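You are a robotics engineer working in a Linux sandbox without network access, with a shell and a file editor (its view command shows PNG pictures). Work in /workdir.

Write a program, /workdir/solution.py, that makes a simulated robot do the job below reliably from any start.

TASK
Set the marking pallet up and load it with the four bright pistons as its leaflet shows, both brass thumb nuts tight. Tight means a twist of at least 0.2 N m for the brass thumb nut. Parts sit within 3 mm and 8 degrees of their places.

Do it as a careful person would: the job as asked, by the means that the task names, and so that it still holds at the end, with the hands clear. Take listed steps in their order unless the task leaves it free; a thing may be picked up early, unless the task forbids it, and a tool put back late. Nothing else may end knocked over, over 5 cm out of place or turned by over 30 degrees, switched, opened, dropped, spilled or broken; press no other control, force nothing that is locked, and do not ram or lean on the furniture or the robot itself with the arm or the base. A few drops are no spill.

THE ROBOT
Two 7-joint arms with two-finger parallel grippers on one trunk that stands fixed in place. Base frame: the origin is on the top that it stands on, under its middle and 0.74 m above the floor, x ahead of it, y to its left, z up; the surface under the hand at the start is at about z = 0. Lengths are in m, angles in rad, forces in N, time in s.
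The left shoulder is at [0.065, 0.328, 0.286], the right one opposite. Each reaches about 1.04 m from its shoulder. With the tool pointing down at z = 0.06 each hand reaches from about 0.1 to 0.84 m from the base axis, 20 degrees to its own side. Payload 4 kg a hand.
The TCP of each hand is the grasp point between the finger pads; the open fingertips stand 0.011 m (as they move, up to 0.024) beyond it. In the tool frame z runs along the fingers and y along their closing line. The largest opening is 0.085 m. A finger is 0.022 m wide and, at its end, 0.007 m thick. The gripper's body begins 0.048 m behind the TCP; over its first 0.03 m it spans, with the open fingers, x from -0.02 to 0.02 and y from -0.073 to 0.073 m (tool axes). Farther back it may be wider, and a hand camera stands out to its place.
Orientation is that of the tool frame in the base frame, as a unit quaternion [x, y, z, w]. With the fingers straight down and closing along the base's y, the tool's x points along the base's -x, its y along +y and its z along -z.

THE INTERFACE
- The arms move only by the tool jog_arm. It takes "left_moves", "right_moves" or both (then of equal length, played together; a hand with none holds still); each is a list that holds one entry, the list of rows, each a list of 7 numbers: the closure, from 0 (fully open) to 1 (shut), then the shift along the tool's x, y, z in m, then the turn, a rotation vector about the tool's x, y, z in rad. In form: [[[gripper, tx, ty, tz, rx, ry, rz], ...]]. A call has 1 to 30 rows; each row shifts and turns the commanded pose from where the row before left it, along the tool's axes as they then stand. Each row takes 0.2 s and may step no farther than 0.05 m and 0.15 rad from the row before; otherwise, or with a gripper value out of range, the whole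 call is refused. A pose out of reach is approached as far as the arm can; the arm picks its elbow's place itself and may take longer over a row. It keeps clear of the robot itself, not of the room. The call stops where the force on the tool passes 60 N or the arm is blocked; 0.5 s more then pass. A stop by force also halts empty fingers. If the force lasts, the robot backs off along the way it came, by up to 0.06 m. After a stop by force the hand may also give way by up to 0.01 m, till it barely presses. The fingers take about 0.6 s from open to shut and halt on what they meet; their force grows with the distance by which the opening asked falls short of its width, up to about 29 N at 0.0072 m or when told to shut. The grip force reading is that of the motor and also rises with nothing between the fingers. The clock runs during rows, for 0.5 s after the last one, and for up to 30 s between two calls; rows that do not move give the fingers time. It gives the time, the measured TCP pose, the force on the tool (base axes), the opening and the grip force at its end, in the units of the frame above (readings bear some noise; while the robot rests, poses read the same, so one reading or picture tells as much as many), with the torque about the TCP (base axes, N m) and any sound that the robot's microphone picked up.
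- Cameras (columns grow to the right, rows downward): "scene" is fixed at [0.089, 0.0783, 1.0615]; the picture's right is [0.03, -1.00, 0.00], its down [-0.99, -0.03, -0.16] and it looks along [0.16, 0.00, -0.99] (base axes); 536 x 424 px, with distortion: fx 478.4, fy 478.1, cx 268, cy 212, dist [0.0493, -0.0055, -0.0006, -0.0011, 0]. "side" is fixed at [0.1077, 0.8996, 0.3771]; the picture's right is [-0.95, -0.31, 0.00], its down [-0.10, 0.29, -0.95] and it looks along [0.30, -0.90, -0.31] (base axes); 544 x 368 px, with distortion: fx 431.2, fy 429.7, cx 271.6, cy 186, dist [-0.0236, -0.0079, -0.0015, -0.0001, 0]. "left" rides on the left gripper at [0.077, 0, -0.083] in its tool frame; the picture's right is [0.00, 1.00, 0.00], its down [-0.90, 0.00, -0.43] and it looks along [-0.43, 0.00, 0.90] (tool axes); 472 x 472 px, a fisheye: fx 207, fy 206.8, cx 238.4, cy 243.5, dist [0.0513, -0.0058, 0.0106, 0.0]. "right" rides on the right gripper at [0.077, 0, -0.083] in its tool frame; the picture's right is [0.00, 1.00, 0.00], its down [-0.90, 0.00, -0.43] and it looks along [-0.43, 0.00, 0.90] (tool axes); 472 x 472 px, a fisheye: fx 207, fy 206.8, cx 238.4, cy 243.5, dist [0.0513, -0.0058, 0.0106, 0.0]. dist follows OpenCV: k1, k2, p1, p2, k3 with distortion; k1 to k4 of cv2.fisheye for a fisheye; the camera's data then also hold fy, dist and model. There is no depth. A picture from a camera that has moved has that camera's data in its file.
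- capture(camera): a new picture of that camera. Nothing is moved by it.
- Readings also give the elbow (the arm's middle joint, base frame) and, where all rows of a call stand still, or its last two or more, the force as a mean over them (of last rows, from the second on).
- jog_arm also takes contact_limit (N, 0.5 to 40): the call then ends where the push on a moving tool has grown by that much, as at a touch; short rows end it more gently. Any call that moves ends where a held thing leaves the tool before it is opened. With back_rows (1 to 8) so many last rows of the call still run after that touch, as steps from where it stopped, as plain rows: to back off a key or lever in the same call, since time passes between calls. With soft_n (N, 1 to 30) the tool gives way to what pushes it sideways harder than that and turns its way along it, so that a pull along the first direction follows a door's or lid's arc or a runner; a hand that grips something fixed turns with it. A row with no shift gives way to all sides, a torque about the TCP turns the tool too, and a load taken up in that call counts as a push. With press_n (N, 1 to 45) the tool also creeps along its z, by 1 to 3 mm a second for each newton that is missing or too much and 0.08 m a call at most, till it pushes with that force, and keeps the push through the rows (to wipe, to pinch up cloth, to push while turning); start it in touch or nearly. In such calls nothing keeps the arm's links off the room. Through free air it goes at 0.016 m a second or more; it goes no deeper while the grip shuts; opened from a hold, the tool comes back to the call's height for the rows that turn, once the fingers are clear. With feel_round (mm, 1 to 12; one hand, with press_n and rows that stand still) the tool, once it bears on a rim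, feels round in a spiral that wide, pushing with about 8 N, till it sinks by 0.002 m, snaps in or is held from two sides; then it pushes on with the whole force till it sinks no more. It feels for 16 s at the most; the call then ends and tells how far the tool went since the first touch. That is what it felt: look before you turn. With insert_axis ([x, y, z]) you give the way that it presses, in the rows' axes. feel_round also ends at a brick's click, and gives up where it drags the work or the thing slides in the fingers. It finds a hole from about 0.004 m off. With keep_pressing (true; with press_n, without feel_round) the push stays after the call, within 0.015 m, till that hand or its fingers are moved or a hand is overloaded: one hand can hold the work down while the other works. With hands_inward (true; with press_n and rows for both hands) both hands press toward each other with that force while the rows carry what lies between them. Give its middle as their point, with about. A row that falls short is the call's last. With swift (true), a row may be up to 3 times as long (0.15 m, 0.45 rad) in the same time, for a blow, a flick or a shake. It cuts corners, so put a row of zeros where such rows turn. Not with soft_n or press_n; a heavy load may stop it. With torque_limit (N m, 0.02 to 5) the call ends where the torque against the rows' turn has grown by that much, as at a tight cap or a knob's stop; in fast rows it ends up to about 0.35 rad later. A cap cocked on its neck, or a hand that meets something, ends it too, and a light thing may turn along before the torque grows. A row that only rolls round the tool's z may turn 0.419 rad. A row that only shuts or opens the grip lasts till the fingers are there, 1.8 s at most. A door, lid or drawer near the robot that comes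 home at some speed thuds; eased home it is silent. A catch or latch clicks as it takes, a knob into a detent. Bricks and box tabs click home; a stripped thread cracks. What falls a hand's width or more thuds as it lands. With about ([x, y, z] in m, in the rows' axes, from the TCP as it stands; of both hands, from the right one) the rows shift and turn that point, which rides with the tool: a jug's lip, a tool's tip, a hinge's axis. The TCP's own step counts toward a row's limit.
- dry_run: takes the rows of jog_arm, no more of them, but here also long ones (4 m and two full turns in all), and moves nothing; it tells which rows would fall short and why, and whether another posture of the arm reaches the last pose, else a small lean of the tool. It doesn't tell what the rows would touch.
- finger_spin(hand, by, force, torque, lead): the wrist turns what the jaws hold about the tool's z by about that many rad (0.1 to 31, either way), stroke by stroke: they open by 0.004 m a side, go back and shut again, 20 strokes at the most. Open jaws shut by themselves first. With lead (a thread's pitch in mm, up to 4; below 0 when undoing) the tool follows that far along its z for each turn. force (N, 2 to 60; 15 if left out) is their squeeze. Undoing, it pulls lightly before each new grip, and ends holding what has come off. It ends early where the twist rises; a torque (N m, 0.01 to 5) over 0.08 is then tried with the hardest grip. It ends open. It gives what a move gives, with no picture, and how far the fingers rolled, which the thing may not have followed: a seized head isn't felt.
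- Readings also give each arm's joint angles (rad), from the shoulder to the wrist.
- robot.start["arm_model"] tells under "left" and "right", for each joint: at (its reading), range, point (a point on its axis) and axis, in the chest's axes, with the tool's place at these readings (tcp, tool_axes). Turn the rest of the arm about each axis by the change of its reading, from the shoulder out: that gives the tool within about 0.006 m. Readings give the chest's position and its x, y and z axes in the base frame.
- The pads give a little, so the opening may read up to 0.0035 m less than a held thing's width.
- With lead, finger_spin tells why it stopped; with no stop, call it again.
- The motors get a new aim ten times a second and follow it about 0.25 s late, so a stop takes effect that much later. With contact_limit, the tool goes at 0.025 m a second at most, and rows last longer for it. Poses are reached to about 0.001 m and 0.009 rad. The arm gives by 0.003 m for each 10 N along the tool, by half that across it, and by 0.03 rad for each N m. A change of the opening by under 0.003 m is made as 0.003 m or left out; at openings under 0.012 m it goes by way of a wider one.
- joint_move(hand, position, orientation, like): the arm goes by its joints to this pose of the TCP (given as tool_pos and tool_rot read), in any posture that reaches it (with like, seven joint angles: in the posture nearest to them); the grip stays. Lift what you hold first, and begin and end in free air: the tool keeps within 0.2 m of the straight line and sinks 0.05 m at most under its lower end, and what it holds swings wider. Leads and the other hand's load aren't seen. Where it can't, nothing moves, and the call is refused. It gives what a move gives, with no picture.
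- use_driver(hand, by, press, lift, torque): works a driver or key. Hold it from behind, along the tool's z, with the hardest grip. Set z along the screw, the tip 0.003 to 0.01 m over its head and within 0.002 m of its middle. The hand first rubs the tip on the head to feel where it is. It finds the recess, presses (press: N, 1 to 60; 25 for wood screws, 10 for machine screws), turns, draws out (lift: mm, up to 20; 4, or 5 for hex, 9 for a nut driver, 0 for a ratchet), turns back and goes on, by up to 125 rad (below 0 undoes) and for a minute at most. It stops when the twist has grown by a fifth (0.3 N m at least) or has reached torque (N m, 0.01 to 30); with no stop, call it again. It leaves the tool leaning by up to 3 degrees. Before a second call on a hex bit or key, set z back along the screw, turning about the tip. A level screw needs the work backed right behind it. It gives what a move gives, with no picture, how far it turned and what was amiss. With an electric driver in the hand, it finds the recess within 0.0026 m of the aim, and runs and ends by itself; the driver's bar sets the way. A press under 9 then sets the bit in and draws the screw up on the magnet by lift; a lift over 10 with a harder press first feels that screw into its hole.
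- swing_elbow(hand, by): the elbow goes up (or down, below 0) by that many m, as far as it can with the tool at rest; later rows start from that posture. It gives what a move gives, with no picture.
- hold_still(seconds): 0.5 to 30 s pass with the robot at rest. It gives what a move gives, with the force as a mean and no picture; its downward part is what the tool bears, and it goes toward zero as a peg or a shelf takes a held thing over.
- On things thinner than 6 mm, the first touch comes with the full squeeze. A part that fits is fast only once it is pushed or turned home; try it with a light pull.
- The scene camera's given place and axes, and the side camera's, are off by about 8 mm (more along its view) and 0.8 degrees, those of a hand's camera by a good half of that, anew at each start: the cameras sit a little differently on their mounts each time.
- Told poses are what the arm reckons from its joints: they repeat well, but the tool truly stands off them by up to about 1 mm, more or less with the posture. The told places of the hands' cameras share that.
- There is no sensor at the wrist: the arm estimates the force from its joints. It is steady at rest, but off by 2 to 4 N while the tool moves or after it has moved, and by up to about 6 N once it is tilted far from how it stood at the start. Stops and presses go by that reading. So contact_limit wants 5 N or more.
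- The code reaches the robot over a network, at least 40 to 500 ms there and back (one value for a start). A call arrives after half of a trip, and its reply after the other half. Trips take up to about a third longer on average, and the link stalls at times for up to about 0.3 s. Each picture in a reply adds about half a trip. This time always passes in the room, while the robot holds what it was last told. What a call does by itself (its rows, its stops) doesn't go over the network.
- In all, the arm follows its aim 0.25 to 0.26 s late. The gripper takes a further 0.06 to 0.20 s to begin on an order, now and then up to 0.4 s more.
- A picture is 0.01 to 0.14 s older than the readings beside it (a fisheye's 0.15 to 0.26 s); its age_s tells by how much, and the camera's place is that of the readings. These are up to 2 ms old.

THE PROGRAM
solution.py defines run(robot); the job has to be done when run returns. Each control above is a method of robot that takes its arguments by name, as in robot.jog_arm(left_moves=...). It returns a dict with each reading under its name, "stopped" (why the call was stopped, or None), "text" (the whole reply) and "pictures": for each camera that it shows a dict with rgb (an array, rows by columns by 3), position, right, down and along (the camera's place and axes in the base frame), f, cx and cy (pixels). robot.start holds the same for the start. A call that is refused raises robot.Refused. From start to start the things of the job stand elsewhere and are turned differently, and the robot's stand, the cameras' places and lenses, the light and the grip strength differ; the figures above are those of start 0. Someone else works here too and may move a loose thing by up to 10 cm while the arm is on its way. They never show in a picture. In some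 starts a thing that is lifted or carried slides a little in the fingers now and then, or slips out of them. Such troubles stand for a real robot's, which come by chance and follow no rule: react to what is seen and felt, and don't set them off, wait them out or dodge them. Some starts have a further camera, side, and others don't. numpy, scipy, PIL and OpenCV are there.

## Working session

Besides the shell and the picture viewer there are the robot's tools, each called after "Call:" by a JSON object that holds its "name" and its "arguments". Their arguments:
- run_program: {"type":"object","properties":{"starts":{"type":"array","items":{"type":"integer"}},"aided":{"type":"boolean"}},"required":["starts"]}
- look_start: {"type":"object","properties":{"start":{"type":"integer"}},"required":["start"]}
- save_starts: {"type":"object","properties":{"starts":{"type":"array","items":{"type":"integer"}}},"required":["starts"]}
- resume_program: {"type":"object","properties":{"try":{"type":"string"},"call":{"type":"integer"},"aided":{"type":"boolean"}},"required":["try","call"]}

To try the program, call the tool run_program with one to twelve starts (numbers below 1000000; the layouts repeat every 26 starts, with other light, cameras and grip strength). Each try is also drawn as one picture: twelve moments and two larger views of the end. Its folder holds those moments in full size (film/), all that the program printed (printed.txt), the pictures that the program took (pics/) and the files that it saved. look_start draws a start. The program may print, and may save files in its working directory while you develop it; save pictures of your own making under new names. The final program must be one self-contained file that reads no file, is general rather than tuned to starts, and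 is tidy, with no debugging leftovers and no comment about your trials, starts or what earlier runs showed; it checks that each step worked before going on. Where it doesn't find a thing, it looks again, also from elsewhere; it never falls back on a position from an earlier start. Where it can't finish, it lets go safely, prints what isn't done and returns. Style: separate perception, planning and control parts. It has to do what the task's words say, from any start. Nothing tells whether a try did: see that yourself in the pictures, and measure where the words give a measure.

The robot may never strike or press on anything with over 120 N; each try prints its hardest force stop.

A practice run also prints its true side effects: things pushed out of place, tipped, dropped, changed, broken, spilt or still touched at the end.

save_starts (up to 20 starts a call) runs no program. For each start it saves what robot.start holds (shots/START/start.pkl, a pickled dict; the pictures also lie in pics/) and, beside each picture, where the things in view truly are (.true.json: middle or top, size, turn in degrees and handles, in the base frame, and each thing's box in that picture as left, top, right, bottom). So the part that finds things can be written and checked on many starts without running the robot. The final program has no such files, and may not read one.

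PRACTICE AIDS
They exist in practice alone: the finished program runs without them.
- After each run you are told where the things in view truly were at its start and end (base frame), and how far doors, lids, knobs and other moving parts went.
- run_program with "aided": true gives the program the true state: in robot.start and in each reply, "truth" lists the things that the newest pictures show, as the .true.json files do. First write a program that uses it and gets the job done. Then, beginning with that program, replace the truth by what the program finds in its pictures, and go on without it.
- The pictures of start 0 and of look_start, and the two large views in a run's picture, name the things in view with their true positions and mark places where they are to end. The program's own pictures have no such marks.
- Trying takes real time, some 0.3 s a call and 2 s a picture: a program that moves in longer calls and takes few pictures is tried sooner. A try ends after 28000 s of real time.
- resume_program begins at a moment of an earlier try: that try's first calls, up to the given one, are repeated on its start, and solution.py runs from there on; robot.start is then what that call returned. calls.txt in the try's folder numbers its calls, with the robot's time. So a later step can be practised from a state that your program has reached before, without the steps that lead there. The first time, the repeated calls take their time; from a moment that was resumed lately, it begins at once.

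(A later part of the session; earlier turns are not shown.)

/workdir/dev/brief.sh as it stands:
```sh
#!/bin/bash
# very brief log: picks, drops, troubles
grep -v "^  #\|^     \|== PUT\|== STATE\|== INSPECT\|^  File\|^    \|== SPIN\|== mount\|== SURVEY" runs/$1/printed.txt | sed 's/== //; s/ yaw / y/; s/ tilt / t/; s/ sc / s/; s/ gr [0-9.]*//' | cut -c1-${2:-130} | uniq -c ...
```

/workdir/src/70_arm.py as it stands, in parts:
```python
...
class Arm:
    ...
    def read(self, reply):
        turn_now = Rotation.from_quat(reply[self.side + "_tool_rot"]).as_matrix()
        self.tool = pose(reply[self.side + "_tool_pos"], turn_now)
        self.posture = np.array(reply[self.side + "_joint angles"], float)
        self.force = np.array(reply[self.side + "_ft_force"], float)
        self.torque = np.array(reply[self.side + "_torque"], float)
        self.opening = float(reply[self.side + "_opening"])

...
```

Call:
{"name": "run_program", "arguments": {"starts": [86,87,90,93,108]}}

```text
start 86: the program ran to its end; ended at 2851 s after 967 calls; force stops 0; side effects: pal spigot2 on the floor; picture: runs/035_start86/film.png
truly, at the start (base frame, m): marking pallet middle [0.355, 0.366, 0.045], turned -95.0 degrees; blue spigot middle [0.235, 0.71, 0.02], turned 81.0 degrees; index pin middle [0.492, 0.405, 0.016], turned -105.0 degrees; wide bright piston middle [0.155, 0.348, 0.023], turned 148.0 degrees; red spigot middle [0.066, 0.565, 0.018], turned -112.0 degrees; index pin middle [0.157, 0.622, 0.016], turned 166.0 degrees; narrow bright piston middle [0.199, 0.143, 0.02], turned -37.0 degrees; red spigot middle [0.346, 0.72, 0.018], turned -76.0 degrees; index pin middle [0.627, 0.631, 0.016], turned -21.0 degrees; narrow bright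 piston middle [0.294, 0.169, 0.02], turned 85.0 degrees; blue spigot middle [0.325, 0.551, 0.027], turned 0.0 degrees; index pin middle [0.197, 0.408, 0.016], turned 75.0 degrees; wide bright piston middle [0.108, 0.23, 0.023], turned -168.0 degrees; spacer sleeve middle [0.438, 0.67, 0.046], turned -90.0 degrees; spacer sleeve middle [0.438, 0.622, 0.046], turned -90.0 degrees; mask plate middle [0.413, 0.058, 0.013], turned -92.0 degrees
truly, at the end (base frame, m): marking pallet middle [0.355, 0.366, 0.045], turned -95.0 degrees; blue spigot middle [0.307, 0.411, 0.025], turned -95.0 degrees; index pin middle [0.492, 0.405, 0.016], turned -105.0 degrees; wide bright piston middle [0.155, 0.348, 0.023], turned 148.0 degrees; red spigot middle [0.412, 0.4, 0.029], turned 85.0 degrees; index pin middle [0.157, 0.622, 0.016], turned 166.0 degrees; narrow bright piston middle [0.199, 0.143, 0.02], turned -37.0 degrees; red spigot middle [-0.342, 1.783, -0.722], turned -154.0 degrees; index pin middle [0.627, 0.631, 0.016], turned -21.0 degrees; narrow bright piston middle [0.294, 0.169, 0.02], turned 85.0 degrees; blue spigot middle [0.403, 0.321, 0.025], turned 85.0 degrees; index pin middle [0.197, 0.408, 0.016], turned 75.0 degrees; wide bright piston middle [0.108, 0.23, 0.023], turned -168.0 degrees; spacer sleeve middle [0.438, 0.67, 0.046], turned -90.0 degrees; spacer sleeve middle [0.438, 0.622, 0.046], turned -90.0 degrees; mask plate middle [0.413, 0.058, 0.013], turned -92.0 degrees

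  #930 l jog_a  [155.2 421.2 123.1] e[ 0.5 -0.3 -0.3] F[ 0.   0.  -0.9] op 85.2 t 2725 
  #931 capture
  #932 l joint  [377.1 528.6 187. ] e F[ 0.3  1.1 -0.5] op 85.2 t 2728 
  #933 l jog_a  [376.7 528.5 187.3] e[ 0.  -0.   0.3] F[-0.1  0.8 -0.5] op 85.2 t 2728 
  #934 capture
  #935 l joint  [462.8 178.9 186.6] e F[-0.6  1.  -0.1] op 85.2 t 2738 
  #936 l jog_a  [462.8 178.9 186.6] e[-0.5  0.4 -0.4] F[-0.5  1.  -0.2] op 85.2 t 2739 
  #937 capture
  #938 l joint  [238.5 402.2 160.8] e F[ 0.6  0.7 -0.4] op 85.2 t 2749 
  #939 l jog_a  [238.6 402.2 160.7] e[0.  0.4 0. ] F[ 0.5  0.7 -0.4] op 85.2 t 2750 
  #940 capture
  #941 l joint  [469.8 395.4 187.5] e F[ 0.4  0.5 -0.5] op 85.2 t 2756 
  #942 l jog_a  [469.6 395.5 187.6] e[-0.5 -0.1  0.6] F[ 0.4  0.7 -0.5] op 85.2 t 2757 
  #943 capture
  #944 l joint  [318.3 249.5 161.3] e F[ 0.5  1.4 -0.7] op 85.2 t 2764 
  #945 l joint  [134.5 228.8 123.4] e F[ 0.6  0.3 -1. ] op 85.2 t 2770 
  #946 l jog_a  [134.6 228.7 123.4] e[-0.1  0.2 -0. ] F[ 0.5  0.3 -1. ] op 85.2 t 2771 
  #947 capture
  #948 l joint  [523.5 591.7 187. ] e F[-0.5  1.5 -1.1] op 85.2 t 2780 
  #949 l jog_a  [523.6 591.5 187.1] e[0.3 0.  0.1] F[-0.6  1.5 -1. ] op 85.2 t 2781 
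  #950 capture
  #951 l joint  [446.7 611.5 187.1] e F[-0.3  0.6  0.2] op 85.2 t 2788 
  #952 l jog_a  [446.7 611.5 187. ] e[0. 0. 0.] F[-0.3  0.6  0.1] op 85.2 t 2789 
  #953 capture
  #954 l joint  [112.1 700.2 161.2] e F[-1.4  0.  -0.8] op 85.2 t 2792 
  #955 l jog_a  [112.4 700.6 161.2] e[-0.4  0.6  0.5] F[-0.3  0.7 -0.8] op 85.2 t 2793 
  #956 capture
  #957 l joint  [611.7 678.3 161.2] e F[-1.   0.8 -1.3] op 85.2 t 2801 
  #958 l jog_a  [611.6 678.3 161.1] e[0.2 0.1 0.4] F[-1.   0.7 -1.3] op 85.2 t 2802 
  #959 capture
  #960 l joint  [611.2 678.4 231.2] e F[-0.6  1.4  0. ] op 85.2 t 2834 
  #961 l joint  [611.8 432.4 303.2] e F[-0.5  1.  -0.2] op 85.2 t 2836 
  #962 l joint  [595.  218.3 294.4] e F[ 0.7  1.6 -0.5] op 85.2 t 2838 
  #963 l joint  [ 358.4 -120.1  110.5] e F[-0.6  1.4  0.1] op 85.2 t 2840 
  #964 l jog_a  [ 358.8 -119.9  110.7] e[-0.   0.7 -0.4] F[-0.5  1.5  0.1] op 85.2 t 2841 
  #965 capture
found no way to bring the red spigot to its place
== GIVE UP red spigot
  #966 l joint  [562.7 303.8 317.8] e F[ 0.   0.9 -1.2] op 85.2 t 2847 
  #967 l joint  [307.7 623.1 497.3] e F[-0.6  1.4 -0.1] op 85.2 t 2851 
Not done: 4 x index pin, 2 x wide piston, 2 x narrow piston, 1 x key, 2 x spacer sleeve, 1 x mask plate, 2 x thumb nut
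real 1607 s cpu 388 s calls 967

start 87: the program ran to its end; ended at 1491 s after 563 calls; force stops 0; side effects: none; picture: runs/035_start87/film.png
truly, at the start (base frame, m): marking pallet middle [0.249, 0.561, 0.045], turned -3.0 degrees; blue spigot middle [0.165, 0.881, 0.017], turned 25.0 degrees; index pin middle [0.455, 0.924, 0.016], turned 19.0 degrees; wide bright piston middle [0.057, 0.487, 0.023], turned 75.0 degrees; red spigot middle [0.058, 0.757, 0.018], turned -75.0 degrees; index pin middle [0.619, 0.919, 0.016], turned -167.0 degrees; narrow bright piston middle [0.465, 0.507, 0.02], turned 129.0 degrees; red spigot middle [0.162, 0.731, 0.018], turned -135.0 degrees; index pin middle [0.473, 0.661, 0.016], turned -23.0 degrees; narrow bright piston middle [0.269, 0.331, 0.02], turned 162.0 degrees; blue spigot middle [0.612, 0.842, 0.017], turned 115.0 degrees; index pin middle [0.39, 0.923, 0.016], turned -170.0 degrees; wide bright piston middle [0.16, 0.303, 0.023], turned 175.0 degrees; spacer sleeve middle [0.438, 0.87, 0.046], turned -90.0 degrees; spacer sleeve middle [0.438, 0.822, 0.046], turned -90.0 degrees; mask plate middle [0.429, 0.274, 0.013], turned -81.0 degrees
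truly, at the end (base frame, m): marking pallet middle [0.249, 0.561, 0.045], turned -3.0 degrees; blue spigot middle [0.292, 0.611, 0.025], turned 177.0 degrees; index pin middle [0.455, 0.924, 0.016], turned 19.0 degrees; wide bright piston middle [0.057, 0.487, 0.023], turned 75.0 degrees; red spigot middle [0.058, 0.757, 0.018], turned -75.0 degrees; index pin middle [0.619, 0.919, 0.016], turned -167.0 degrees; narrow bright piston middle [0.465, 0.507, 0.02], turned 129.0 degrees; red spigot middle [0.162, 0.731, 0.018], turned -135.0 degrees; index pin middle [0.473, 0.661, 0.016], turned -23.0 degrees; narrow bright piston middle [0.269, 0.331, 0.02], turned 162.0 degrees; blue spigot middle [0.705, 0.876, 0.024], turned 156.0 degrees; index pin middle [0.39, 0.923, 0.016], turned -170.0 degrees; wide bright piston middle [0.16, 0.303, 0.023], turned 175.0 degrees; spacer sleeve middle [0.438, 0.87, 0.046], turned -90.0 degrees; spacer sleeve middle [0.438, 0.822, 0.046], turned -90.0 degrees; mask plate middle [0.429, 0.274, 0.013], turned -81.0 degrees
tops so far: 1
  #545 capture
     focus blue spigot (711.5 888.1 22.3) yaw 158.7 tilt 139.9 sc 0.67 gr 1.09 L d [ 0.1 -0.2 -0.1] r [0.1 0.2 0.4]
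== PICK blue spigot (711.5 888.1 22.3) yaw 158.7 tilt 139.9 sc 0.67 gr 1.09 L left cost 68.1 pitch 90 grip 3 STAGE60 39.4s
  #546 l joint  [ 551.9 1049.1  112.5] e F[ 0.9  2.8 -3.7] op 85.3 t 1424 stops so far: 1
  #547 l joint  [611.3 865.   96.3] e F[-1.7  1.1 -3.4] op 85.3 t 1427 stops so far: 1
  #548 l joint  [611.  865.3  66. ] e F[-1.7  0.  -2.7] op 85.3 t 1428 stops so far: 1
  #549 l jog_a  [610.5 865.3  66. ] e[-0.5 -0.2  0.2] F[-1.4  0.1 -3.5] op 19.5 t 1430 stops so far: 1
  #550 capture
     focus blue spigot (711.6 888.2 22.1) yaw 157.9 tilt 140.2 sc 0.59 gr 1.02 L d [-0.1  0.2  0. ] r [-0.2  0.1 -0.4]
what was taken for a blue spigot does not look like one from near
== STATE 550 blue spigot
  #551 l joint  [610.7 864.8  94.5] e F[-1.8  0.5 -4.5] op 19.5 t 1432 stops so far: 1
  #552 l joint  [ 550.3 1048.1  109.6] e F[ 1.   3.5 -3.4] op 19.5 t 1435 stops so far: 1
  #553 l joint  [604.1 857.7 132.6] e F[ 0.6  3.4 -1.4] op 19.5 t 1439 stops so far: 1
  #554 l jog_a  [604.7 858.  133.5] e[0.2 0.  0.2] F[ 0.7  2.6 -2.6] op 85.3 t 1440 stops so far: 1
  #555 capture
     focus blue spigot (711.5 888.1 22.3) yaw 158.4 tilt 139.9 sc 0.66 gr 1.09 L d [ 0.1 -0.2 -0. ] r [0.2 0.  0.5]
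== PICK blue spigot (711.5 888.1 22.3) yaw 158.4 tilt 139.9 sc 0.66 gr 1.09 L left cost 73.1 pitch 90 grip 3 STAGE60 39.7s
  #556 l joint  [ 553.1 1049.4  113.3] e F[ 1.   3.2 -2.9] op 85.3 t 1474 stops so far: 1
  #557 l joint  [610.6 865.3  95.7] e F[-0.6  1.6 -4.6] op 85.3 t 1478 stops so far: 1
  #558 l joint  [610.4 865.3  65.4] e F[-1.8  1.1 -3.4] op 85.3 t 1479 stops so far: 1
  #559 l jog_a  [610.9 865.5  65.7] e[-0.1 -0.2 -0.2] F[-1.4  0.3 -3.8] op 20.1 t 1480 stops so far: 1
  #560 capture
     focus blue spigot (711.6 888.2 22.2) yaw 158.2 tilt 140.1 sc 0.56 gr 1.02 L d [-0.1  0.1 -0. ] r [-0.2 -0.1 -0.5]
what was taken for a blue spigot does not look like one from near
== GIVE UP blue spigot
  #561 l joint  [ 505.2 1019.3  244.1] e F[ 2.4  2.6 -5.5] op 20.1 t 1484 stops so far: 1
  #562 l joint  [380.4 910.2 383.6] e F[ 1.6  5.7 -2.2] op 20.1 t 1488 stops so far: 1
  #563 l joint  [307.7 623.1 497.8] e F[ 1.4  3.9 -1. ] op 20.1 t 1491 stops so far: 1
Not done: 2 x red spigot, 4 x index pin, 2 x wide piston, 2 x narrow piston, 1 x key, 2 x spacer sleeve, 1 x mask plate, 2 x thumb nut
real 1220 s cpu 447 s calls 563

start 90: the program ran to its end; ended at 6943 s after 2114 calls; force stops 0; side effects: none; picture: runs/035_start90/film.png
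truly, at the start (base frame, m): marking pallet middle [0.306, 0.304, 0.045], turned -93.0 degrees; blue spigot middle [0.101, 0.509, 0.017], turned -138.0 degrees; index pin middle [0.145, 0.616, 0.016], turned 47.0 degrees; wide bright piston middle [0.146, 0.156, 0.023], turned -153.0 degrees; red spigot middle [0.137, 0.259, 0.018], turned -2.0 degrees; index pin middle [0.056, 0.655, 0.016], turned 122.0 degrees; narrow bright piston middle [0.136, 0.058, 0.02], turned 173.0 degrees; red spigot middle [0.321, 0.656, 0.027], turned 8.0 degrees; index pin middle [0.268, 0.666, 0.016], turned 11.0 degrees; narrow bright piston middle [0.237, 0.131, 0.02], turned -172.0 degrees; blue spigot middle [0.275, 0.501, 0.027], turned 0.0 degrees; index pin middle [0.446, 0.342, 0.016], turned 95.0 degrees; wide bright piston middle [0.222, 0.026, 0.023], turned -159.0 degrees; spacer sleeve middle [0.388, 0.62, 0.046], turned -90.0 degrees; spacer sleeve middle [0.388, 0.572, 0.046], turned -90.0 degrees; mask plate middle [0.407, 0.072, 0.013], turned -90.0 degrees
truly, at the end (base frame, m): marking pallet middle [0.306, 0.304, 0.045], turned -93.0 degrees; blue spigot middle [0.356, 0.262, 0.025], turned 89.0 degrees; index pin middle [0.39, 0.34, 0.024], turned -128.0 degrees; wide bright piston middle [0.269, 0.347, 0.047], turned 86.0 degrees; red spigot middle [0.25, 0.267, 0.029], turned -92.0 degrees; index pin middle [0.227, 0.349, 0.024], turned 119.0 degrees; narrow bright piston middle [0.348, 0.343, 0.051], turned -90.0 degrees; red spigot middle [0.362, 0.342, 0.029], turned 88.0 degrees; index pin middle [0.222, 0.268, 0.024], turned -81.0 degrees; narrow bright piston middle [0.29, 0.343, 0.093], turned -34.0 degrees; blue spigot middle [0.256, 0.347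, 0.025], turned -94.0 degrees; index pin middle [0.386, 0.261, 0.024], turned -35.0 degrees; wide bright piston middle [0.344, 0.262, 0.047], turned -90.0 degrees; spacer sleeve middle [0.302, 0.216, 0.044], turned 44.0 degrees; spacer sleeve middle [0.311, 0.392, 0.044], turned 179.0 degrees; mask plate middle [0.307, 0.304, 0.083], turned -93.0 degrees
384 d [-0.5  0.2  0.1] r [-0.1 -0.   0. ]
== SPIN lean 0 cost 0.5
== SPIN lean 11 cost 6.6
  #2095 l joint  [310.7 393.4 154.5] e F[ 0.  -0.1 -0.1] op 85.2 t 6881 
  #2096 l jog_a  [310.8 393.4 154.4] e[ 0.2 -0.   0.1] F[ 0.   0.4 -0.1] op 45.3 t 6883 
  #2097 l jog_a {'contact_limit': 9} [311.  392.8 128.6] e[ 0.4 -0.6 17.3] F[-1.6 -0.9  1.2] op 45.3 t 6885 stopped in row 8: TOUCH
  #2098 l jog_a  [311.  392.8 128.7] e[ 0.4 -0.6  0.1] F[-1.5 -1.1  0.5] op 45.3 t 6886 
  #2099 l jog_a  [310.5 393.2 178.7] e[-0.1 -0.2  0.1] F[-1.5 -0.7 -2.5] op 45.3 t 6888 
  #2100 capture
     seated thumb nut (312.9 392.8 74.4) yaw -92.6 tilt 0.1 sc 0.63 gr 0.97 S vs release d [0.5 2.3 0.9] r [-0.  0.  0.] vs goal d [0.5 2.3 0.9] r [-0.  0. -0.]
     focus thumb nut (311.0 393.6 80.7) yaw -1.7 tilt 0.1 sc 0.99 gr 0.89 S d [-0.4 -0.1  0. ] r [ 0.  -0.  -0.2]
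a thumb nut is not tight yet
== STATE 2100 thumb nut
== INSPECT
  #2101 l joint  [383.7 207.4 154.3] e F[-1.6 -0.1 -0.9] op 45.3 t 6904 
  #2102 l jog_a  [383.7 207.4 154.3] e[ 0.1 -0.5  0. ] F[-1.6 -0.1 -0.9] op 85.2 t 6906 
  #2103 capture
  #2104 l joint  [406.7 379.5 154.2] e F[-2.4 -0.3 -2. ] op 85.2 t 6923 
  #2105 l jog_a  [406.7 379.5 154.3] e[ 0.5 -0.4  0. ] F[-2.4 -0.3 -2.1] op 85.2 t 6924 
  #2106 capture
     pallet sup 0.92 n 424 d [ 0.7 -0.2  0. ] r [-0.   0.2 -0.1]
     pallet sup 0.85 n 383 d [-0.5 -0.1  0.2] r [-0.1 -0.1  0. ]
== SPIN lean 0 cost 0.5
== SPIN lean 11 cost 6.6
  #2107 l joint  [310.4 393.1 154.2] e F[-2.3 -0.8 -2.6] op 85.2 t 6927 
  #2108 l jog_a  [310.6 393.  154.1] e[ 0.1 -0.3 -0.2] F[-2.3 -0.7 -2.6] op 45.3 t 6928 
  #2109 l jog_a {'contact_limit': 9} [310.2 393.5 128.7] e[-0.3  0.2 17.4] F[-1.6  1.4  0.4] op 45.3 t 6930 stopped in row 7: TOUCH
  #2110 l jog_a  [310.2 393.5 128.7] e[-0.3  0.2 -0. ] F[-1.7  1.4 -0.1] op 45.3 t 6931 
  #2111 l jog_a  [310.6 392.7 178.8] e[ 0.1 -0.6  0.1] F[-0.5 -0.8 -0.2] op 45.3 t 6933 
  #2112 capture
     seated thumb nut (312.4 392.5 74.3) yaw -92.6 tilt 0.1 sc 0.56 gr 0.97 S vs release d [0.7 1.9 0.8] r [-0.  0.  0.] vs goal d [0.7 1.9 0.8] r [-0.  0.  0.]
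     focus thumb nut (310.8 393.6 80.7) yaw -2.0 tilt 0.1 sc 0.89 gr 0.89 S d [-0.3 -0.1  0. ] r [ 0.  -0.  -0.1]
a thumb nut is not tight yet
== GIVE UP thumb nut
  #2113 l joint  [370.1 522.5 327.6] e F[-2.2 -0.9 -1.9] op 45.3 t 6938 
  #2114 l joint  [308.1 622.7 497.9] e F[-1.5 -1.1 -2.6] op 45.3 t 6943 
The pallet is set up and loaded; both nuts are tight.
real 4556 s cpu 1382 s calls 2114

start 93: the program ran to its end; ended at 3161 s after 1083 calls; force stops 0; side effects: none; picture: runs/035_start93/film.png
truly, at the start (base frame, m): marking pallet middle [0.409, 0.346, 0.045], turned 6.0 degrees; blue spigot middle [0.1, 0.456, 0.017], turned -162.0 degrees; index pin middle [0.243, 0.453, 0.016], turned 34.0 degrees; wide bright piston middle [0.27, 0.167, 0.023], turned -7.0 degrees; red spigot middle [0.573, 0.64, 0.018], turned 121.0 degrees; index pin middle [0.38, 0.72, 0.016], turned 162.0 degrees; narrow bright piston middle [0.152, 0.029, 0.02], turned -33.0 degrees; red spigot middle [0.26, 0.715, 0.02], turned -104.0 degrees; index pin middle [0.401, 0.482, 0.016], turned 148.0 degrees; narrow bright piston middle [0.195, 0.325, 0.02], turned -118.0 degrees; blue spigot middle [0.11, 0.672, 0.017], turned -67.0 degrees; index pin middle [0.262, 0.317, 0.016], turned 107.0 degrees; wide bright piston middle [0.16, 0.146, 0.023], turned 99.0 degrees; spacer sleeve middle [0.438, 0.67, 0.046], turned -90.0 degrees; spacer sleeve middle [0.438, 0.622, 0.046], turned -90.0 degrees; mask plate middle [0.428, 0.1, 0.013], turned -87.0 degrees
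truly, at the end (base frame, m): marking pallet middle [0.409, 0.346, 0.045], turned 6.0 degrees; blue spigot middle [0.443, 0.402, 0.025], turned -174.0 degrees; index pin middle [0.296, 0.314, 0.007], turned 15.0 degrees; wide bright piston middle [0.444, 0.389, 0.047], turned -174.0 degrees; red spigot middle [0.363, 0.396, 0.029], turned -174.0 degrees; index pin middle [0.44, 0.431, 0.024], turned 168.0 degrees; narrow bright piston middle [0.452, 0.31, 0.051], turned 8.0 degrees; red spigot middle [0.454, 0.296, 0.029], turned 6.0 degrees; index pin middle [0.395, 0.455, 0.007], turned -53.0 degrees; narrow bright piston middle [0.365, 0.381, 0.051], turned 8.0 degrees; blue spigot middle [0.374, 0.29, 0.025], turned 6.0 degrees; index pin middle [0.377, 0.26, 0.024], turned -7.0 degrees; wide bright piston middle [0.373, 0.303, 0.047], turned 6.0 degrees; spacer sleeve middle [0.321, 0.337, 0.044], turned -4.0 degrees; spacer sleeve middle [0.496, 0.355, 0.044], turned -114.0 degrees; mask plate middle [0.409, 0.346, 0.083], turned -174.0 degrees
1 -0.7] F[ 1.3 -1.  -0.5] op 43.9 t 2938 
  #1062 l jog_a {'contact_limit': 9} [321.3 336.9 110.7] e[-0.2 -0.2 -0.6] F[ 1.3 -0.5  0.2] op 43.9 t 2941 
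  #1063 l finge {'by': 15.0, 'force': 15, 'torque': 0.32000000000000006, 'lead': 1.25} [321.6 336.9 108.8] e F[ 2.2 -1.1  0. ] op 39.3 t 3002 fingers rolled: 13.963 | strokes: 5
  #1064 l jog_a  [321.6 336.9 108.8] e[0. 0. 0.] F[ 2.2 -1.1  0. ] op 43.9 t 3003 
  #1065 l jog_a {'contact_limit': 9} [321.4 338.  108.8] e[-0.1  0.9  0.5] F[ 3.7 -1.5 -2.4] op 43.9 t 3004 
  #1066 l finge {'by': 15.0, 'force': 15, 'torque': 0.32000000000000006, 'lead': 1.25} [321.4 336.7 106.3] e F[ 2.  -1.5  0. ] op 39.3 t 3074 fingers rolled: 14.992 | strokes: 6
  #1067 l jog_a  [321.4 336.7 106.3] e[0. 0. 0.] F[ 2.  -1.5  0. ] op 43.9 t 3076 
  #1068 l jog_a {'contact_limit': 9} [321.6 336.3 105.3] e[ 0.1 -0.8  0. ] F[ 1.9 -1.4  1.3] op 43.9 t 3076 
  #1069 l finge {'by': 15.0, 'force': 15, 'torque': 0.32000000000000006, 'lead': 1.25} [321.7 336.9 103.7] e F[ 2.5 -2.5 -0.6] op 39.3 t 3130 fingers rolled: 9.233 | strokes: 5 | stopped: the twist at the wrist rose to the torque asked for
  #1070 l jog_a  [321.7 336.9 103.7] e[0. 0. 0.] F[ 3.  -3.5 -1.1] op 26.0 t 3132 
  #1071 l jog_a  [321.9 337.  103.7] e[0.2 0.1 0. ] F[ 2.1 -1.3 -1.1] op 26.0 t 3132 
  #1072 l jog_a  [321.9 337.  103.6] e[ 0.2  0.1 -0.1] F[ 2.1 -1.8 -0.1] op 35.2 t 3134 
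== TWIST 0.440
  #1073 l jog_a  [321.9 336.9 103.6] e[ 0.2  0.  -0.1] F[ 2.1 -1.9 -0.1] op 43.9 t 3135 
  #1074 l jog_a  [321.1 336.4 153.6] e[-0.6 -0.5 -0.1] F[ 1.6 -0.1 -2. ] op 43.9 t 3136 
  #1075 capture
     seated thumb nut (321.3 336.8 73.8) yaw 5.8 tilt 0.1 sc 0.78 gr 0.92 S vs release d [-0.2 -0.4  0.3] r [ 0.  -0.1 -0. ] vs goal d [-0.2 -0.4  0.3] r [ 0.  -0.1  0. ]
== INSPECT
  #1076 l joint  [274.9 310.8 154.2] e F[ 1.7 -1.5 -1.2] op 43.9 t 3143 
  #1077 l joint  [311.5 269.2 154. ] e F[ 0.6 -1.2 -0.1] op 43.9 t 3149 
  #1078 l jog_a  [311.5 269.2 154.1] e[ 0.1  0.2 -0.2] F[ 0.6 -1.3 -0.1] op 85.2 t 3150 
  #1079 capture
  #1080 l joint  [506.4 269.7 154. ] e F[ 1.  -2.9  0.1] op 85.2 t 3153 
  #1081 l jog_a  [506.1 269.4 154.3] e[-0.6  0.4  0. ] F[ 0.9 -2.9  0.1] op 85.2 t 3154 
  #1082 capture
     pallet sup 0.90 n 481 d [-0.3 -0.2  0.4] r [-0.3  0.   0.2]
     pallet sup 0.84 n 503 d [ 0.6 -0.1 -0.2] r [ 0.  -0.2  0.1]
  #1083 l joint  [307.9 623.7 496.9] e F[ 1.9 -1.1 -1.9] op 85.2 t 3161 
The pallet is set up and loaded; both nuts are tight.
real 3025 s cpu 1123 s calls 1083

start 108: the program ran to its end; ended at 1138 s after 351 calls; force stops 0; side effects: none; picture: runs/035_start108/film.png
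truly, at the start (base frame, m): marking pallet middle [0.359, 0.269, 0.045], turned -92.0 degrees; blue spigot middle [0.255, 0.548, 0.027], turned 0.0 degrees; index pin middle [0.524, 0.468, 0.008], turned -122.0 degrees; wide bright piston middle [0.248, 0.104, 0.023], turned 120.0 degrees; red spigot middle [0.167, 0.326, 0.018], turned -97.0 degrees; index pin middle [0.349, 0.623, 0.016], turned -109.0 degrees; narrow bright piston middle [0.132, 0.213, 0.02], turned -32.0 degrees; red spigot middle [0.138, 0.451, 0.018], turned -164.0 degrees; index pin middle [0.177, 0.52, 0.016], turned -73.0 degrees; narrow bright piston middle [0.159, 0.028, 0.02], turned -103.0 degrees; blue spigot middle [0.325, 0.451, 0.027], turned 0.0 degrees; index pin middle [0.29, 0.642, 0.016], turned -129.0 degrees; wide bright piston middle [0.111, -0.072, 0.023], turned -157.0 degrees; spacer sleeve middle [0.438, 0.57, 0.046], turned -90.0 degrees; spacer sleeve middle [0.438, 0.522, 0.046], turned -90.0 degrees; mask plate middle [0.428, -0.019, 0.013], turned -76.0 degrees
truly, at the end (base frame, m): marking pallet middle [0.359, 0.269, 0.045], turned -92.0 degrees; blue spigot middle [0.153, 0.612, 0.013], turned -159.0 degrees; index pin middle [0.524, 0.468, 0.008], turned -122.0 degrees; wide bright piston middle [0.248, 0.104, 0.023], turned 120.0 degrees; red spigot middle [0.167, 0.326, 0.018], turned -97.0 degrees; index pin middle [0.349, 0.623, 0.016], turned -109.0 degrees; narrow bright piston middle [0.132, 0.213, 0.02], turned -32.0 degrees; red spigot middle [0.138, 0.451, 0.018], turned -164.0 degrees; index pin middle [0.177, 0.52, 0.016], turned -73.0 degrees; narrow bright piston middle [0.159, 0.028, 0.02], turned -103.0 degrees; blue spigot middle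 [0.41, 0.227, 0.025], turned 88.0 degrees; index pin middle [0.29, 0.642, 0.016], turned -129.0 degrees; wide bright piston middle [0.111, -0.072, 0.023], turned -157.0 degrees; spacer sleeve middle [0.438, 0.57, 0.046], turned -90.0 degrees; spacer sleeve middle [0.438, 0.522, 0.046], turned -90.0 degrees; mask plate middle [0.428, -0.019, 0.013], turned -76.0 degrees
161.3 tilt 157.7 sc 0.88 gr 0.79 L left cost 46.1 pitch 155 grip 10 STAGE158 43.8s
  #332 l joint  [148.  621.7 100.4] e F[-0.3  0.   1. ] op 62.4 t 1099 
  #333 l jog_a  [148.  621.6 100.1] e[-0.2 -0.4  0.2] F[-0.4 -0.1  0.7] op 79.2 t 1100 
  #334 capture
     focus blue spigot (150.5 618.2 25.3) yaw -163.7 tilt 158.6 sc 0.88 gr 0.87 L d [-0.3  0.4  0.1] r [ 0.9 -0.4 -0.3]
  #335 l jog_a  [147.  623.9 100.1] e[-0.2  0.4  0.2] F[-0.5  0.7  0.5] op 79.2 t 1103 
  #336 l jog_a {'contact_limit': 9} [149.5 619.6  29.8] e[-0.4 -0.1 -0.3] F[-0.3  0.3 -0.1] op 79.2 t 1107 
  #337 capture
     focus blue spigot (150.4 618.0 25.0) yaw -158.9 tilt 157.8 sc 0.87 gr 0.59 L d [ 0.3 -0.2  0.3] r [-0.8  0.8  0.4]
  #338 l jog_a  [149.5 619.6  29.8] e[-0.4 -0.1 -0.3] F[-0.1  0.   0. ] op 52.7 t 1109 
  #339 l jog_a  [150.  619.6 149.7] e[ 0.1 -0.1 -0.3] F[-0.1 -0.4 -1. ] op 52.7 t 1111 
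== PUT (150.4 619.0 25.0) yaw -161.3 tilt 157.7 cost 40.0
  #340 l joint  [150.5 620.7 150.3] e F[-0.4  0.3 -0.2] op 52.7 t 1112 
  #341 l jog_a  [150.3 620.5 150. ] e[ 0.6 -0.1  0.2] F[-0.4  0.3 -0.5] op 52.7 t 1114 
  #342 capture
     held sup 0.88 n 164 shift [-0.1  0.4  0.1] rot [-0.2  0.1 -0.7]
     pallet sup 0.00 n 0 d [0. 0. 0.] r [0. 0. 0.]
  #343 l jog_a  [150.3 620.6 149.8] e[ 0.2 -0.  -0. ] F[-1.1  0.7 -1.7] op 52.7 t 1115 
  #344 l jog_a {'contact_limit': 12} [149.2 620.   36.6] e[-0.9 -0.6 -0.4] F[-0.3 -0.4  0.2] op 52.7 t 1121 
  #345 capture
     held sup 0.86 n 164 shift [-0.1 -0.3 -0.3] rot [-0.2 -0.   0. ]
     pallet sup 0.00 n 0 d [0. 0. 0.] r [0. 0. 0.]
  #346 l jog_a {'contact_limit': 8} [149.8 620.7  29.8] e[-0.3  0.1  6.1] F[-1.   0.1  0.9] op 52.7 t 1123 stopped in row 5: TOUCH
  #347 l jog_a  [149.7 620.7  29.8] e[-0.4  0.1  0. ] F[-1.3  0.1  0.3] op 62.4 t 1124 
  #348 l jog_a  [149.1 620.   79.7] e[-1.  -0.6 -0.1] F[ 0.5  0.3 -0.6] op 62.4 t 1126 
  #349 capture
     seated blue spigot (150.0 619.1 25.0) yaw -160.1 tilt 157.6 sc 0.89 gr 0.78 L vs release d [ 0.4 -0.   0.1] r [-0.1 -0.  -0.2] vs goal 
     focus blue spigot (150.0 619.0 25.1) yaw -162.1 tilt 157.5 sc 0.89 gr 0.79 L d [ 0. -0. -0.] r [-0.2 -0.5  0.4]
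  #350 l jog_a  [149.  620.2 150.3] e[-1.1 -0.4  0.5] F[-0.8  1.  -1.7] op 62.4 t 1129 
== GIVE UP blue spigot
  #351 l joint  [308.  623.8 497. ] e F[-0.9  1.6 -0.8] op 62.4 t 1138 
Not done: 2 x red spigot, 4 x index pin, 2 x wide piston, 2 x narrow piston, 1 x key, 2 x spacer sleeve, 1 x mask plate, 2 x thumb nut
real 1377 s cpu 669 s calls 351
```

```bash
cd /workdir; for s in 108 87 86; do echo "--- $s"; bash dev/brief.sh 035_start$s 130 | uniq -c | cut -c5- | head -48; done
```

```text
--- 108
  1 PICK blue spigot (254.8 559.4 20.3) y-0.3 t1.8 s0.94 L left cost 0.9 pitch 0 grip 0 goal 1.5s
  1 DROP blue spigot (266.7 545.1 101.4) y-4.4 t4.5
  1 the blue spigot slipped out of the fingers
  1 PICK blue spigot (324.3 462.1 20.0) y0.1 t0.0 s0.90 S left cost 2.5 pitch 0 grip 0 goal 0.2s
  1 PICK blue spigot (333.9 523.3 44.9) y166.3 t169.2 s0.83 L left cost 46.6 pitch 180 grip 10 STAGE169 40.6s
  1 the blue spigot is not where it was seen
  1 PICK blue spigot (329.3 510.3 44.9) y161.8 t158.4 s0.82 L left cost 46.3 pitch 155 grip 10 STAGE158 36.6s
  1 PICK blue spigot (150.7 618.7 25.1) y-156.9 t157.3 s0.89 L left cost 46.1 pitch 155 grip 10 STAGE157 39.1s
  1 PICK blue spigot (151.1 608.0 25.0) y-156.2 t157.5 s0.88 L left cost 46.2 pitch 155 grip 10 STAGE157 43.0s
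  1 PICK blue spigot (149.5 598.8 24.8) y-153.8 t157.6 s0.89 L left cost 46.1 pitch 155 grip 10 STAGE158 41.0s
  1 PICK blue spigot (151.5 619.1 25.2) y-156.4 t158.6 s0.88 L left cost 46.2 pitch 155 grip 10 STAGE159 38.1s
  1 PICK blue spigot (149.7 618.6 25.1) y-156.3 t157.8 s0.90 L left cost 46.1 pitch 155 grip 10 STAGE158 42.5s
  1 PICK blue spigot (151.5 617.8 25.2) y-157.5 t158.0 s0.89 L left cost 46.1 pitch 155 grip 10 STAGE158 40.4s
  1 PICK blue spigot (149.9 618.8 25.2) y-159.0 t157.9 s0.90 L left cost 46.1 pitch 155 grip 10 STAGE158 37.4s
  1 PICK blue spigot (150.9 618.4 25.2) y-158.9 t158.1 s0.88 L left cost 46.1 pitch 155 grip 10 STAGE158 38.2s
  1 PICK blue spigot (150.4 618.0 25.1) y-160.0 t158.3 s0.88 L left cost 46.1 pitch 155 grip 10 STAGE158 37.3s
  1 PICK blue spigot (150.3 618.5 25.3) y-161.8 t158.3 s0.89 L left cost 46.2 pitch 155 grip 10 STAGE158 39.2s
  1 PICK blue spigot (150.9 618.4 25.2) y-161.0 t158.0 s0.87 L left cost 46.1 pitch 155 grip 10 STAGE158 40.4s
  1 PICK blue spigot (150.6 618.2 25.3) y-162.0 t158.1 s0.88 L left cost 46.1 pitch 155 grip 10 STAGE158 40.3s
  1 PICK blue spigot (150.4 617.7 25.2) y-161.3 t157.7 s0.88 L left cost 46.1 pitch 155 grip 10 STAGE158 43.8s
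  1 GIVE UP blue spigot
  1 Not done: 2 x red spigot, 4 x index pin, 2 x wide piston, 2 x narrow piston, 1 x key, 2 x spacer sleeve, 1 x mask plate, 2 x thumb
  1 real 1377 s cpu 669 s calls 351
--- 87
  1 PICK blue spigot (602.0 837.1 10.0) y115.1 t0.0 s0.83 S left cost 2.3 pitch 0 grip 0 goal 2.1s
  1 DROP blue spigot (578.8 822.1 104.9) y109.8 t7.0
  1 the blue spigot slipped out of the fingers
  1 PICK blue spigot (160.6 892.4 10.0) y24.7 t0.0 s0.82 S left cost 1.1 pitch 0 grip 0 goal 0.3s
  1 the blue spigot slipped out of the fingers
  1 PICK blue spigot (317.2 648.1 28.0) y-160.7 t38.7 s0.77 L left cost 2.5 pitch 8 grip 0 goal 2.3s
  1 PICK blue spigot (711.3 888.1 22.4) y157.4 t139.3 s0.67 L left cost 22.6 pitch 90 grip 3 STAGE60 12.8s
  1 what was taken for a blue spigot does not look like one from near
  1 PICK blue spigot (711.6 888.1 22.4) y158.6 t140.0 s0.67 L left cost 28.1 pitch 90 grip 3 STAGE60 13.3s
  1 what was taken for a blue spigot does not look like one from near
  1 PICK blue spigot (711.6 888.0 22.4) y159.7 t140.0 s0.66 L left cost 33.3 pitch 90 grip 3 STAGE60 14.2s
  1 what was taken for a blue spigot does not look like one from near
  1 found no blue spigot
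  1 PICK blue spigot (711.5 888.0 22.4) y158.0 t140.0 s0.65 L left cost 38.1 pitch 90 grip 3 STAGE60 14.6s
  1 what was taken for a blue spigot does not look like one from near
  1       2 found no blue spigot
  1 PICK blue spigot (711.6 888.2 22.3) y159.2 t140.1 s0.65 L left cost 43.3 pitch 90 grip 3 STAGE60 43.6s
  1 what was taken for a blue spigot does not look like one from near
  1 PICK blue spigot (711.6 888.1 22.4) y159.0 t140.0 s0.65 L left cost 48.2 pitch 90 grip 3 STAGE60 38.7s
  1 what was taken for a blue spigot does not look like one from near
  1 PICK blue spigot (711.6 888.0 22.3) y158.1 t139.9 s0.68 L left cost 53.1 pitch 90 grip 3 STAGE60 39.5s
  1 what was taken for a blue spigot does not look like one from near
  1 PICK blue spigot (711.5 888.1 22.4) y159.1 t140.1 s0.65 L left cost 58.3 pitch 90 grip 3 STAGE60 39.7s
  1 what was taken for a blue spigot does not look like one from near
  1 PICK blue spigot (711.8 888.2 22.2) y158.6 t140.0 s0.66 L left cost 63.2 pitch 90 grip 3 STAGE60 38.3s
  1 what was taken for a blue spigot does not look like one from near
  1 PICK blue spigot (711.5 888.1 22.3) y158.7 t139.9 s0.67 L left cost 68.1 pitch 90 grip 3 STAGE60 39.4s
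  1 what was taken for a blue spigot does not look like one from near
  1 PICK blue spigot (711.5 888.1 22.3) y158.4 t139.9 s0.66 L left cost 73.1 pitch 90 grip 3 STAGE60 39.7s
  1 what was taken for a blue spigot does not look like one from near
  1 GIVE UP blue spigot
  1 Not done: 2 x red spigot, 4 x index pin, 2 x wide piston, 2 x narrow piston, 1 x key, 2 x spacer sleeve, 1 x mask plate, 2 x thumb
  1 real 1220 s cpu 447 s calls 563
--- 86
  1 PICK blue spigot (324.0 562.1 20.5) y-0.1 t0.5 s0.89 L left cost 0.5 pitch 0 grip 0 goal 1.3s
  1 DROP blue spigot (329.0 545.1 116.4) y4.8 t1.8
  1 the blue spigot slipped out of the fingers
  1 PICK blue spigot (329.3 545.3 29.9) y3.2 t0.5 s0.85 L left cost 0.5 pitch 0 grip 0 goal 0.1s
  1 PICK blue spigot (222.8 705.8 13.4) y82.2 t31.8 s0.77 L left cost 1.6 pitch 15 grip 0 goal 0.3s
  1 PICK red spigot (80.4 558.2 10.9) y-112.0 t11.6 s0.95 L left cost 1.3 pitch 8 grip 0 goal 1.9s
  1 DROP red spigot (86.1 554.1 127.4) y-115.1 t16.5
  1 the red spigot slipped out of the fingers
  1 PICK red spigot (360.5 723.3 10.4) y-75.5 t11.9 s0.90 L left cost 1.0 pitch 0 grip 0 goal 0.2s
  1 the red spigot slipped out of the fingers
  1 PICK red spigot (127.5 536.2 26.2) y-97.4 t135.0 s0.97 L left cost 14.9 pitch 90 grip 10 STAGE60 14.8s
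  1 PICK red spigot (292.3 96.7 11.3) y117.7 t29.0 s0.91 L left cost 2.0 pitch 15 grip 0 goal 1.5s
  1 the red spigot slipped out of the fingers
  1 PICK red spigot (288.6 111.7 11.2) y117.1 t27.2 s0.85 L left cost 2.2 pitch 22 grip 0 goal 1.7s
  1 PICK red spigot (261.5 -167.7 44.0) y-150.6 t22.1 s0.67 L left cost 2.2 pitch 0 grip 0 goal 0.8s
  1 the red spigot is not where it was seen
  1 found no red spigot
  1 PICK red spigot (289.8 -155.9 35.8) y-43.2 t37.6 s0.62 L left cost 3.5 pitch 22 grip 0 goal 1.5s
  1 the red spigot is not where it was seen
  1 PICK red spigot (266.0 -166.3 43.7) y58.7 t30.3 s0.67 L left cost 3.1 pitch 8 grip 0 goal 2.7s
  1 the red spigot is not where it was seen
  1       2 found no way to bring the red spigot to its place
  1 PICK red spigot (260.4 -169.6 46.7) y106.9 t33.3 s0.56 L left cost 3.2 pitch 0 grip 0 goal 1.6s
  1 the red spigot is not where it was seen
  1 PICK red spigot (265.3 -173.3 50.1) y-168.7 t29.4 s0.66 L left cost 2.8 pitch 0 grip 0 goal 1.2s
  1 the red spigot is not where it was seen
  1 PICK red spigot (263.4 -135.0 49.9) y-26.0 t14.1 s0.66 L left cost 4.0 pitch 0 grip 0 goal 0.8s
  1 the red spigot is not where it was seen
  1 PICK red spigot (236.5 -146.7 54.1) y62.4 t18.8 s0.69 L left cost 2.0 pitch 15 grip 0 goal 0.7s
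  1 the red spigot is not where it was seen
  1 PICK red spigot (256.0 -165.5 50.6) y119.4 t28.8 s0.68 L left cost 2.6 pitch 0 grip 0 goal 0.9s
  1 the red spigot is not where it was seen
  1 found no way to bring the red spigot to its place
  1 GIVE UP red spigot
  1 Not done: 4 x index pin, 2 x wide piston, 2 x narrow piston, 1 x key, 2 x spacer sleeve, 1 x mask plate, 2 x thumb nut
  1 real 1607 s cpu 388 s calls 967
```

```bash
cd /workdir && cat > dev/slips.py <<'EOF'
import glob,re,sys
for f in sorted(glob.glob('runs/0*/printed.txt')):
    if int(f[5:8])<int(sys.argv[1]): continue
    L=open(f).read().split('\n'); picks=0; out=[]; pick=''; t0=0
    for i,l in enumerate(L):
        if l.startswith('== PICK'): pick=l; drop=False; lifted=None
        if l.startswith('== DROP'): drop=True
        if l.startswith('== PUT') and lifted is None: picks+=1; lifted=1
        if 'slipped out' in l and not drop:
            k=[j for j in range(i,max(0,i-8),-1) if 'left the tool' in L[j]]
            m=re.match(r'== PICK (.*?) \(.*tilt (\S+).*pitch (\S+) grip (\d+)',pick)
            c=L[k[0]] if k else L[i-1]
            out.append('    %s t%s p%s g%s | %s'%(*m.groups(),re.sub(r' e.*?t (\d+).*',r' t\1',c)[:70]))
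    print(f[5:-12],'carries',picks,'slips',len(out)); 
    if out: print('\n'.join(out))
EOF
python3 dev/slips.py 22 | grep -v "slips 0"; python3 dev/slips.py 22 | grep -c "slips 0"
```

```text
0Traceback (most recent call last):
  File "/workdir/dev/slips.py", line 13, in <module>
    out.append('    %s t%s p%s g%s | %s'%(*m.groups(),re.sub(r' e.*?t (\d+).*',r' t\1',c)[:70]))
                                           ^^^^^^^^
AttributeError: 'NoneType' object has no attribute 'groups'
Traceback (most recent call last):
  File "/workdir/dev/slips.py", line 13, in <module>
    out.append('    %s t%s p%s g%s | %s'%(*m.groups(),re.sub(r' e.*?t (\d+).*',r' t\1',c)[:70]))
                                           ^^^^^^^^
AttributeError: 'NoneType' object has no attribute 'groups'
```

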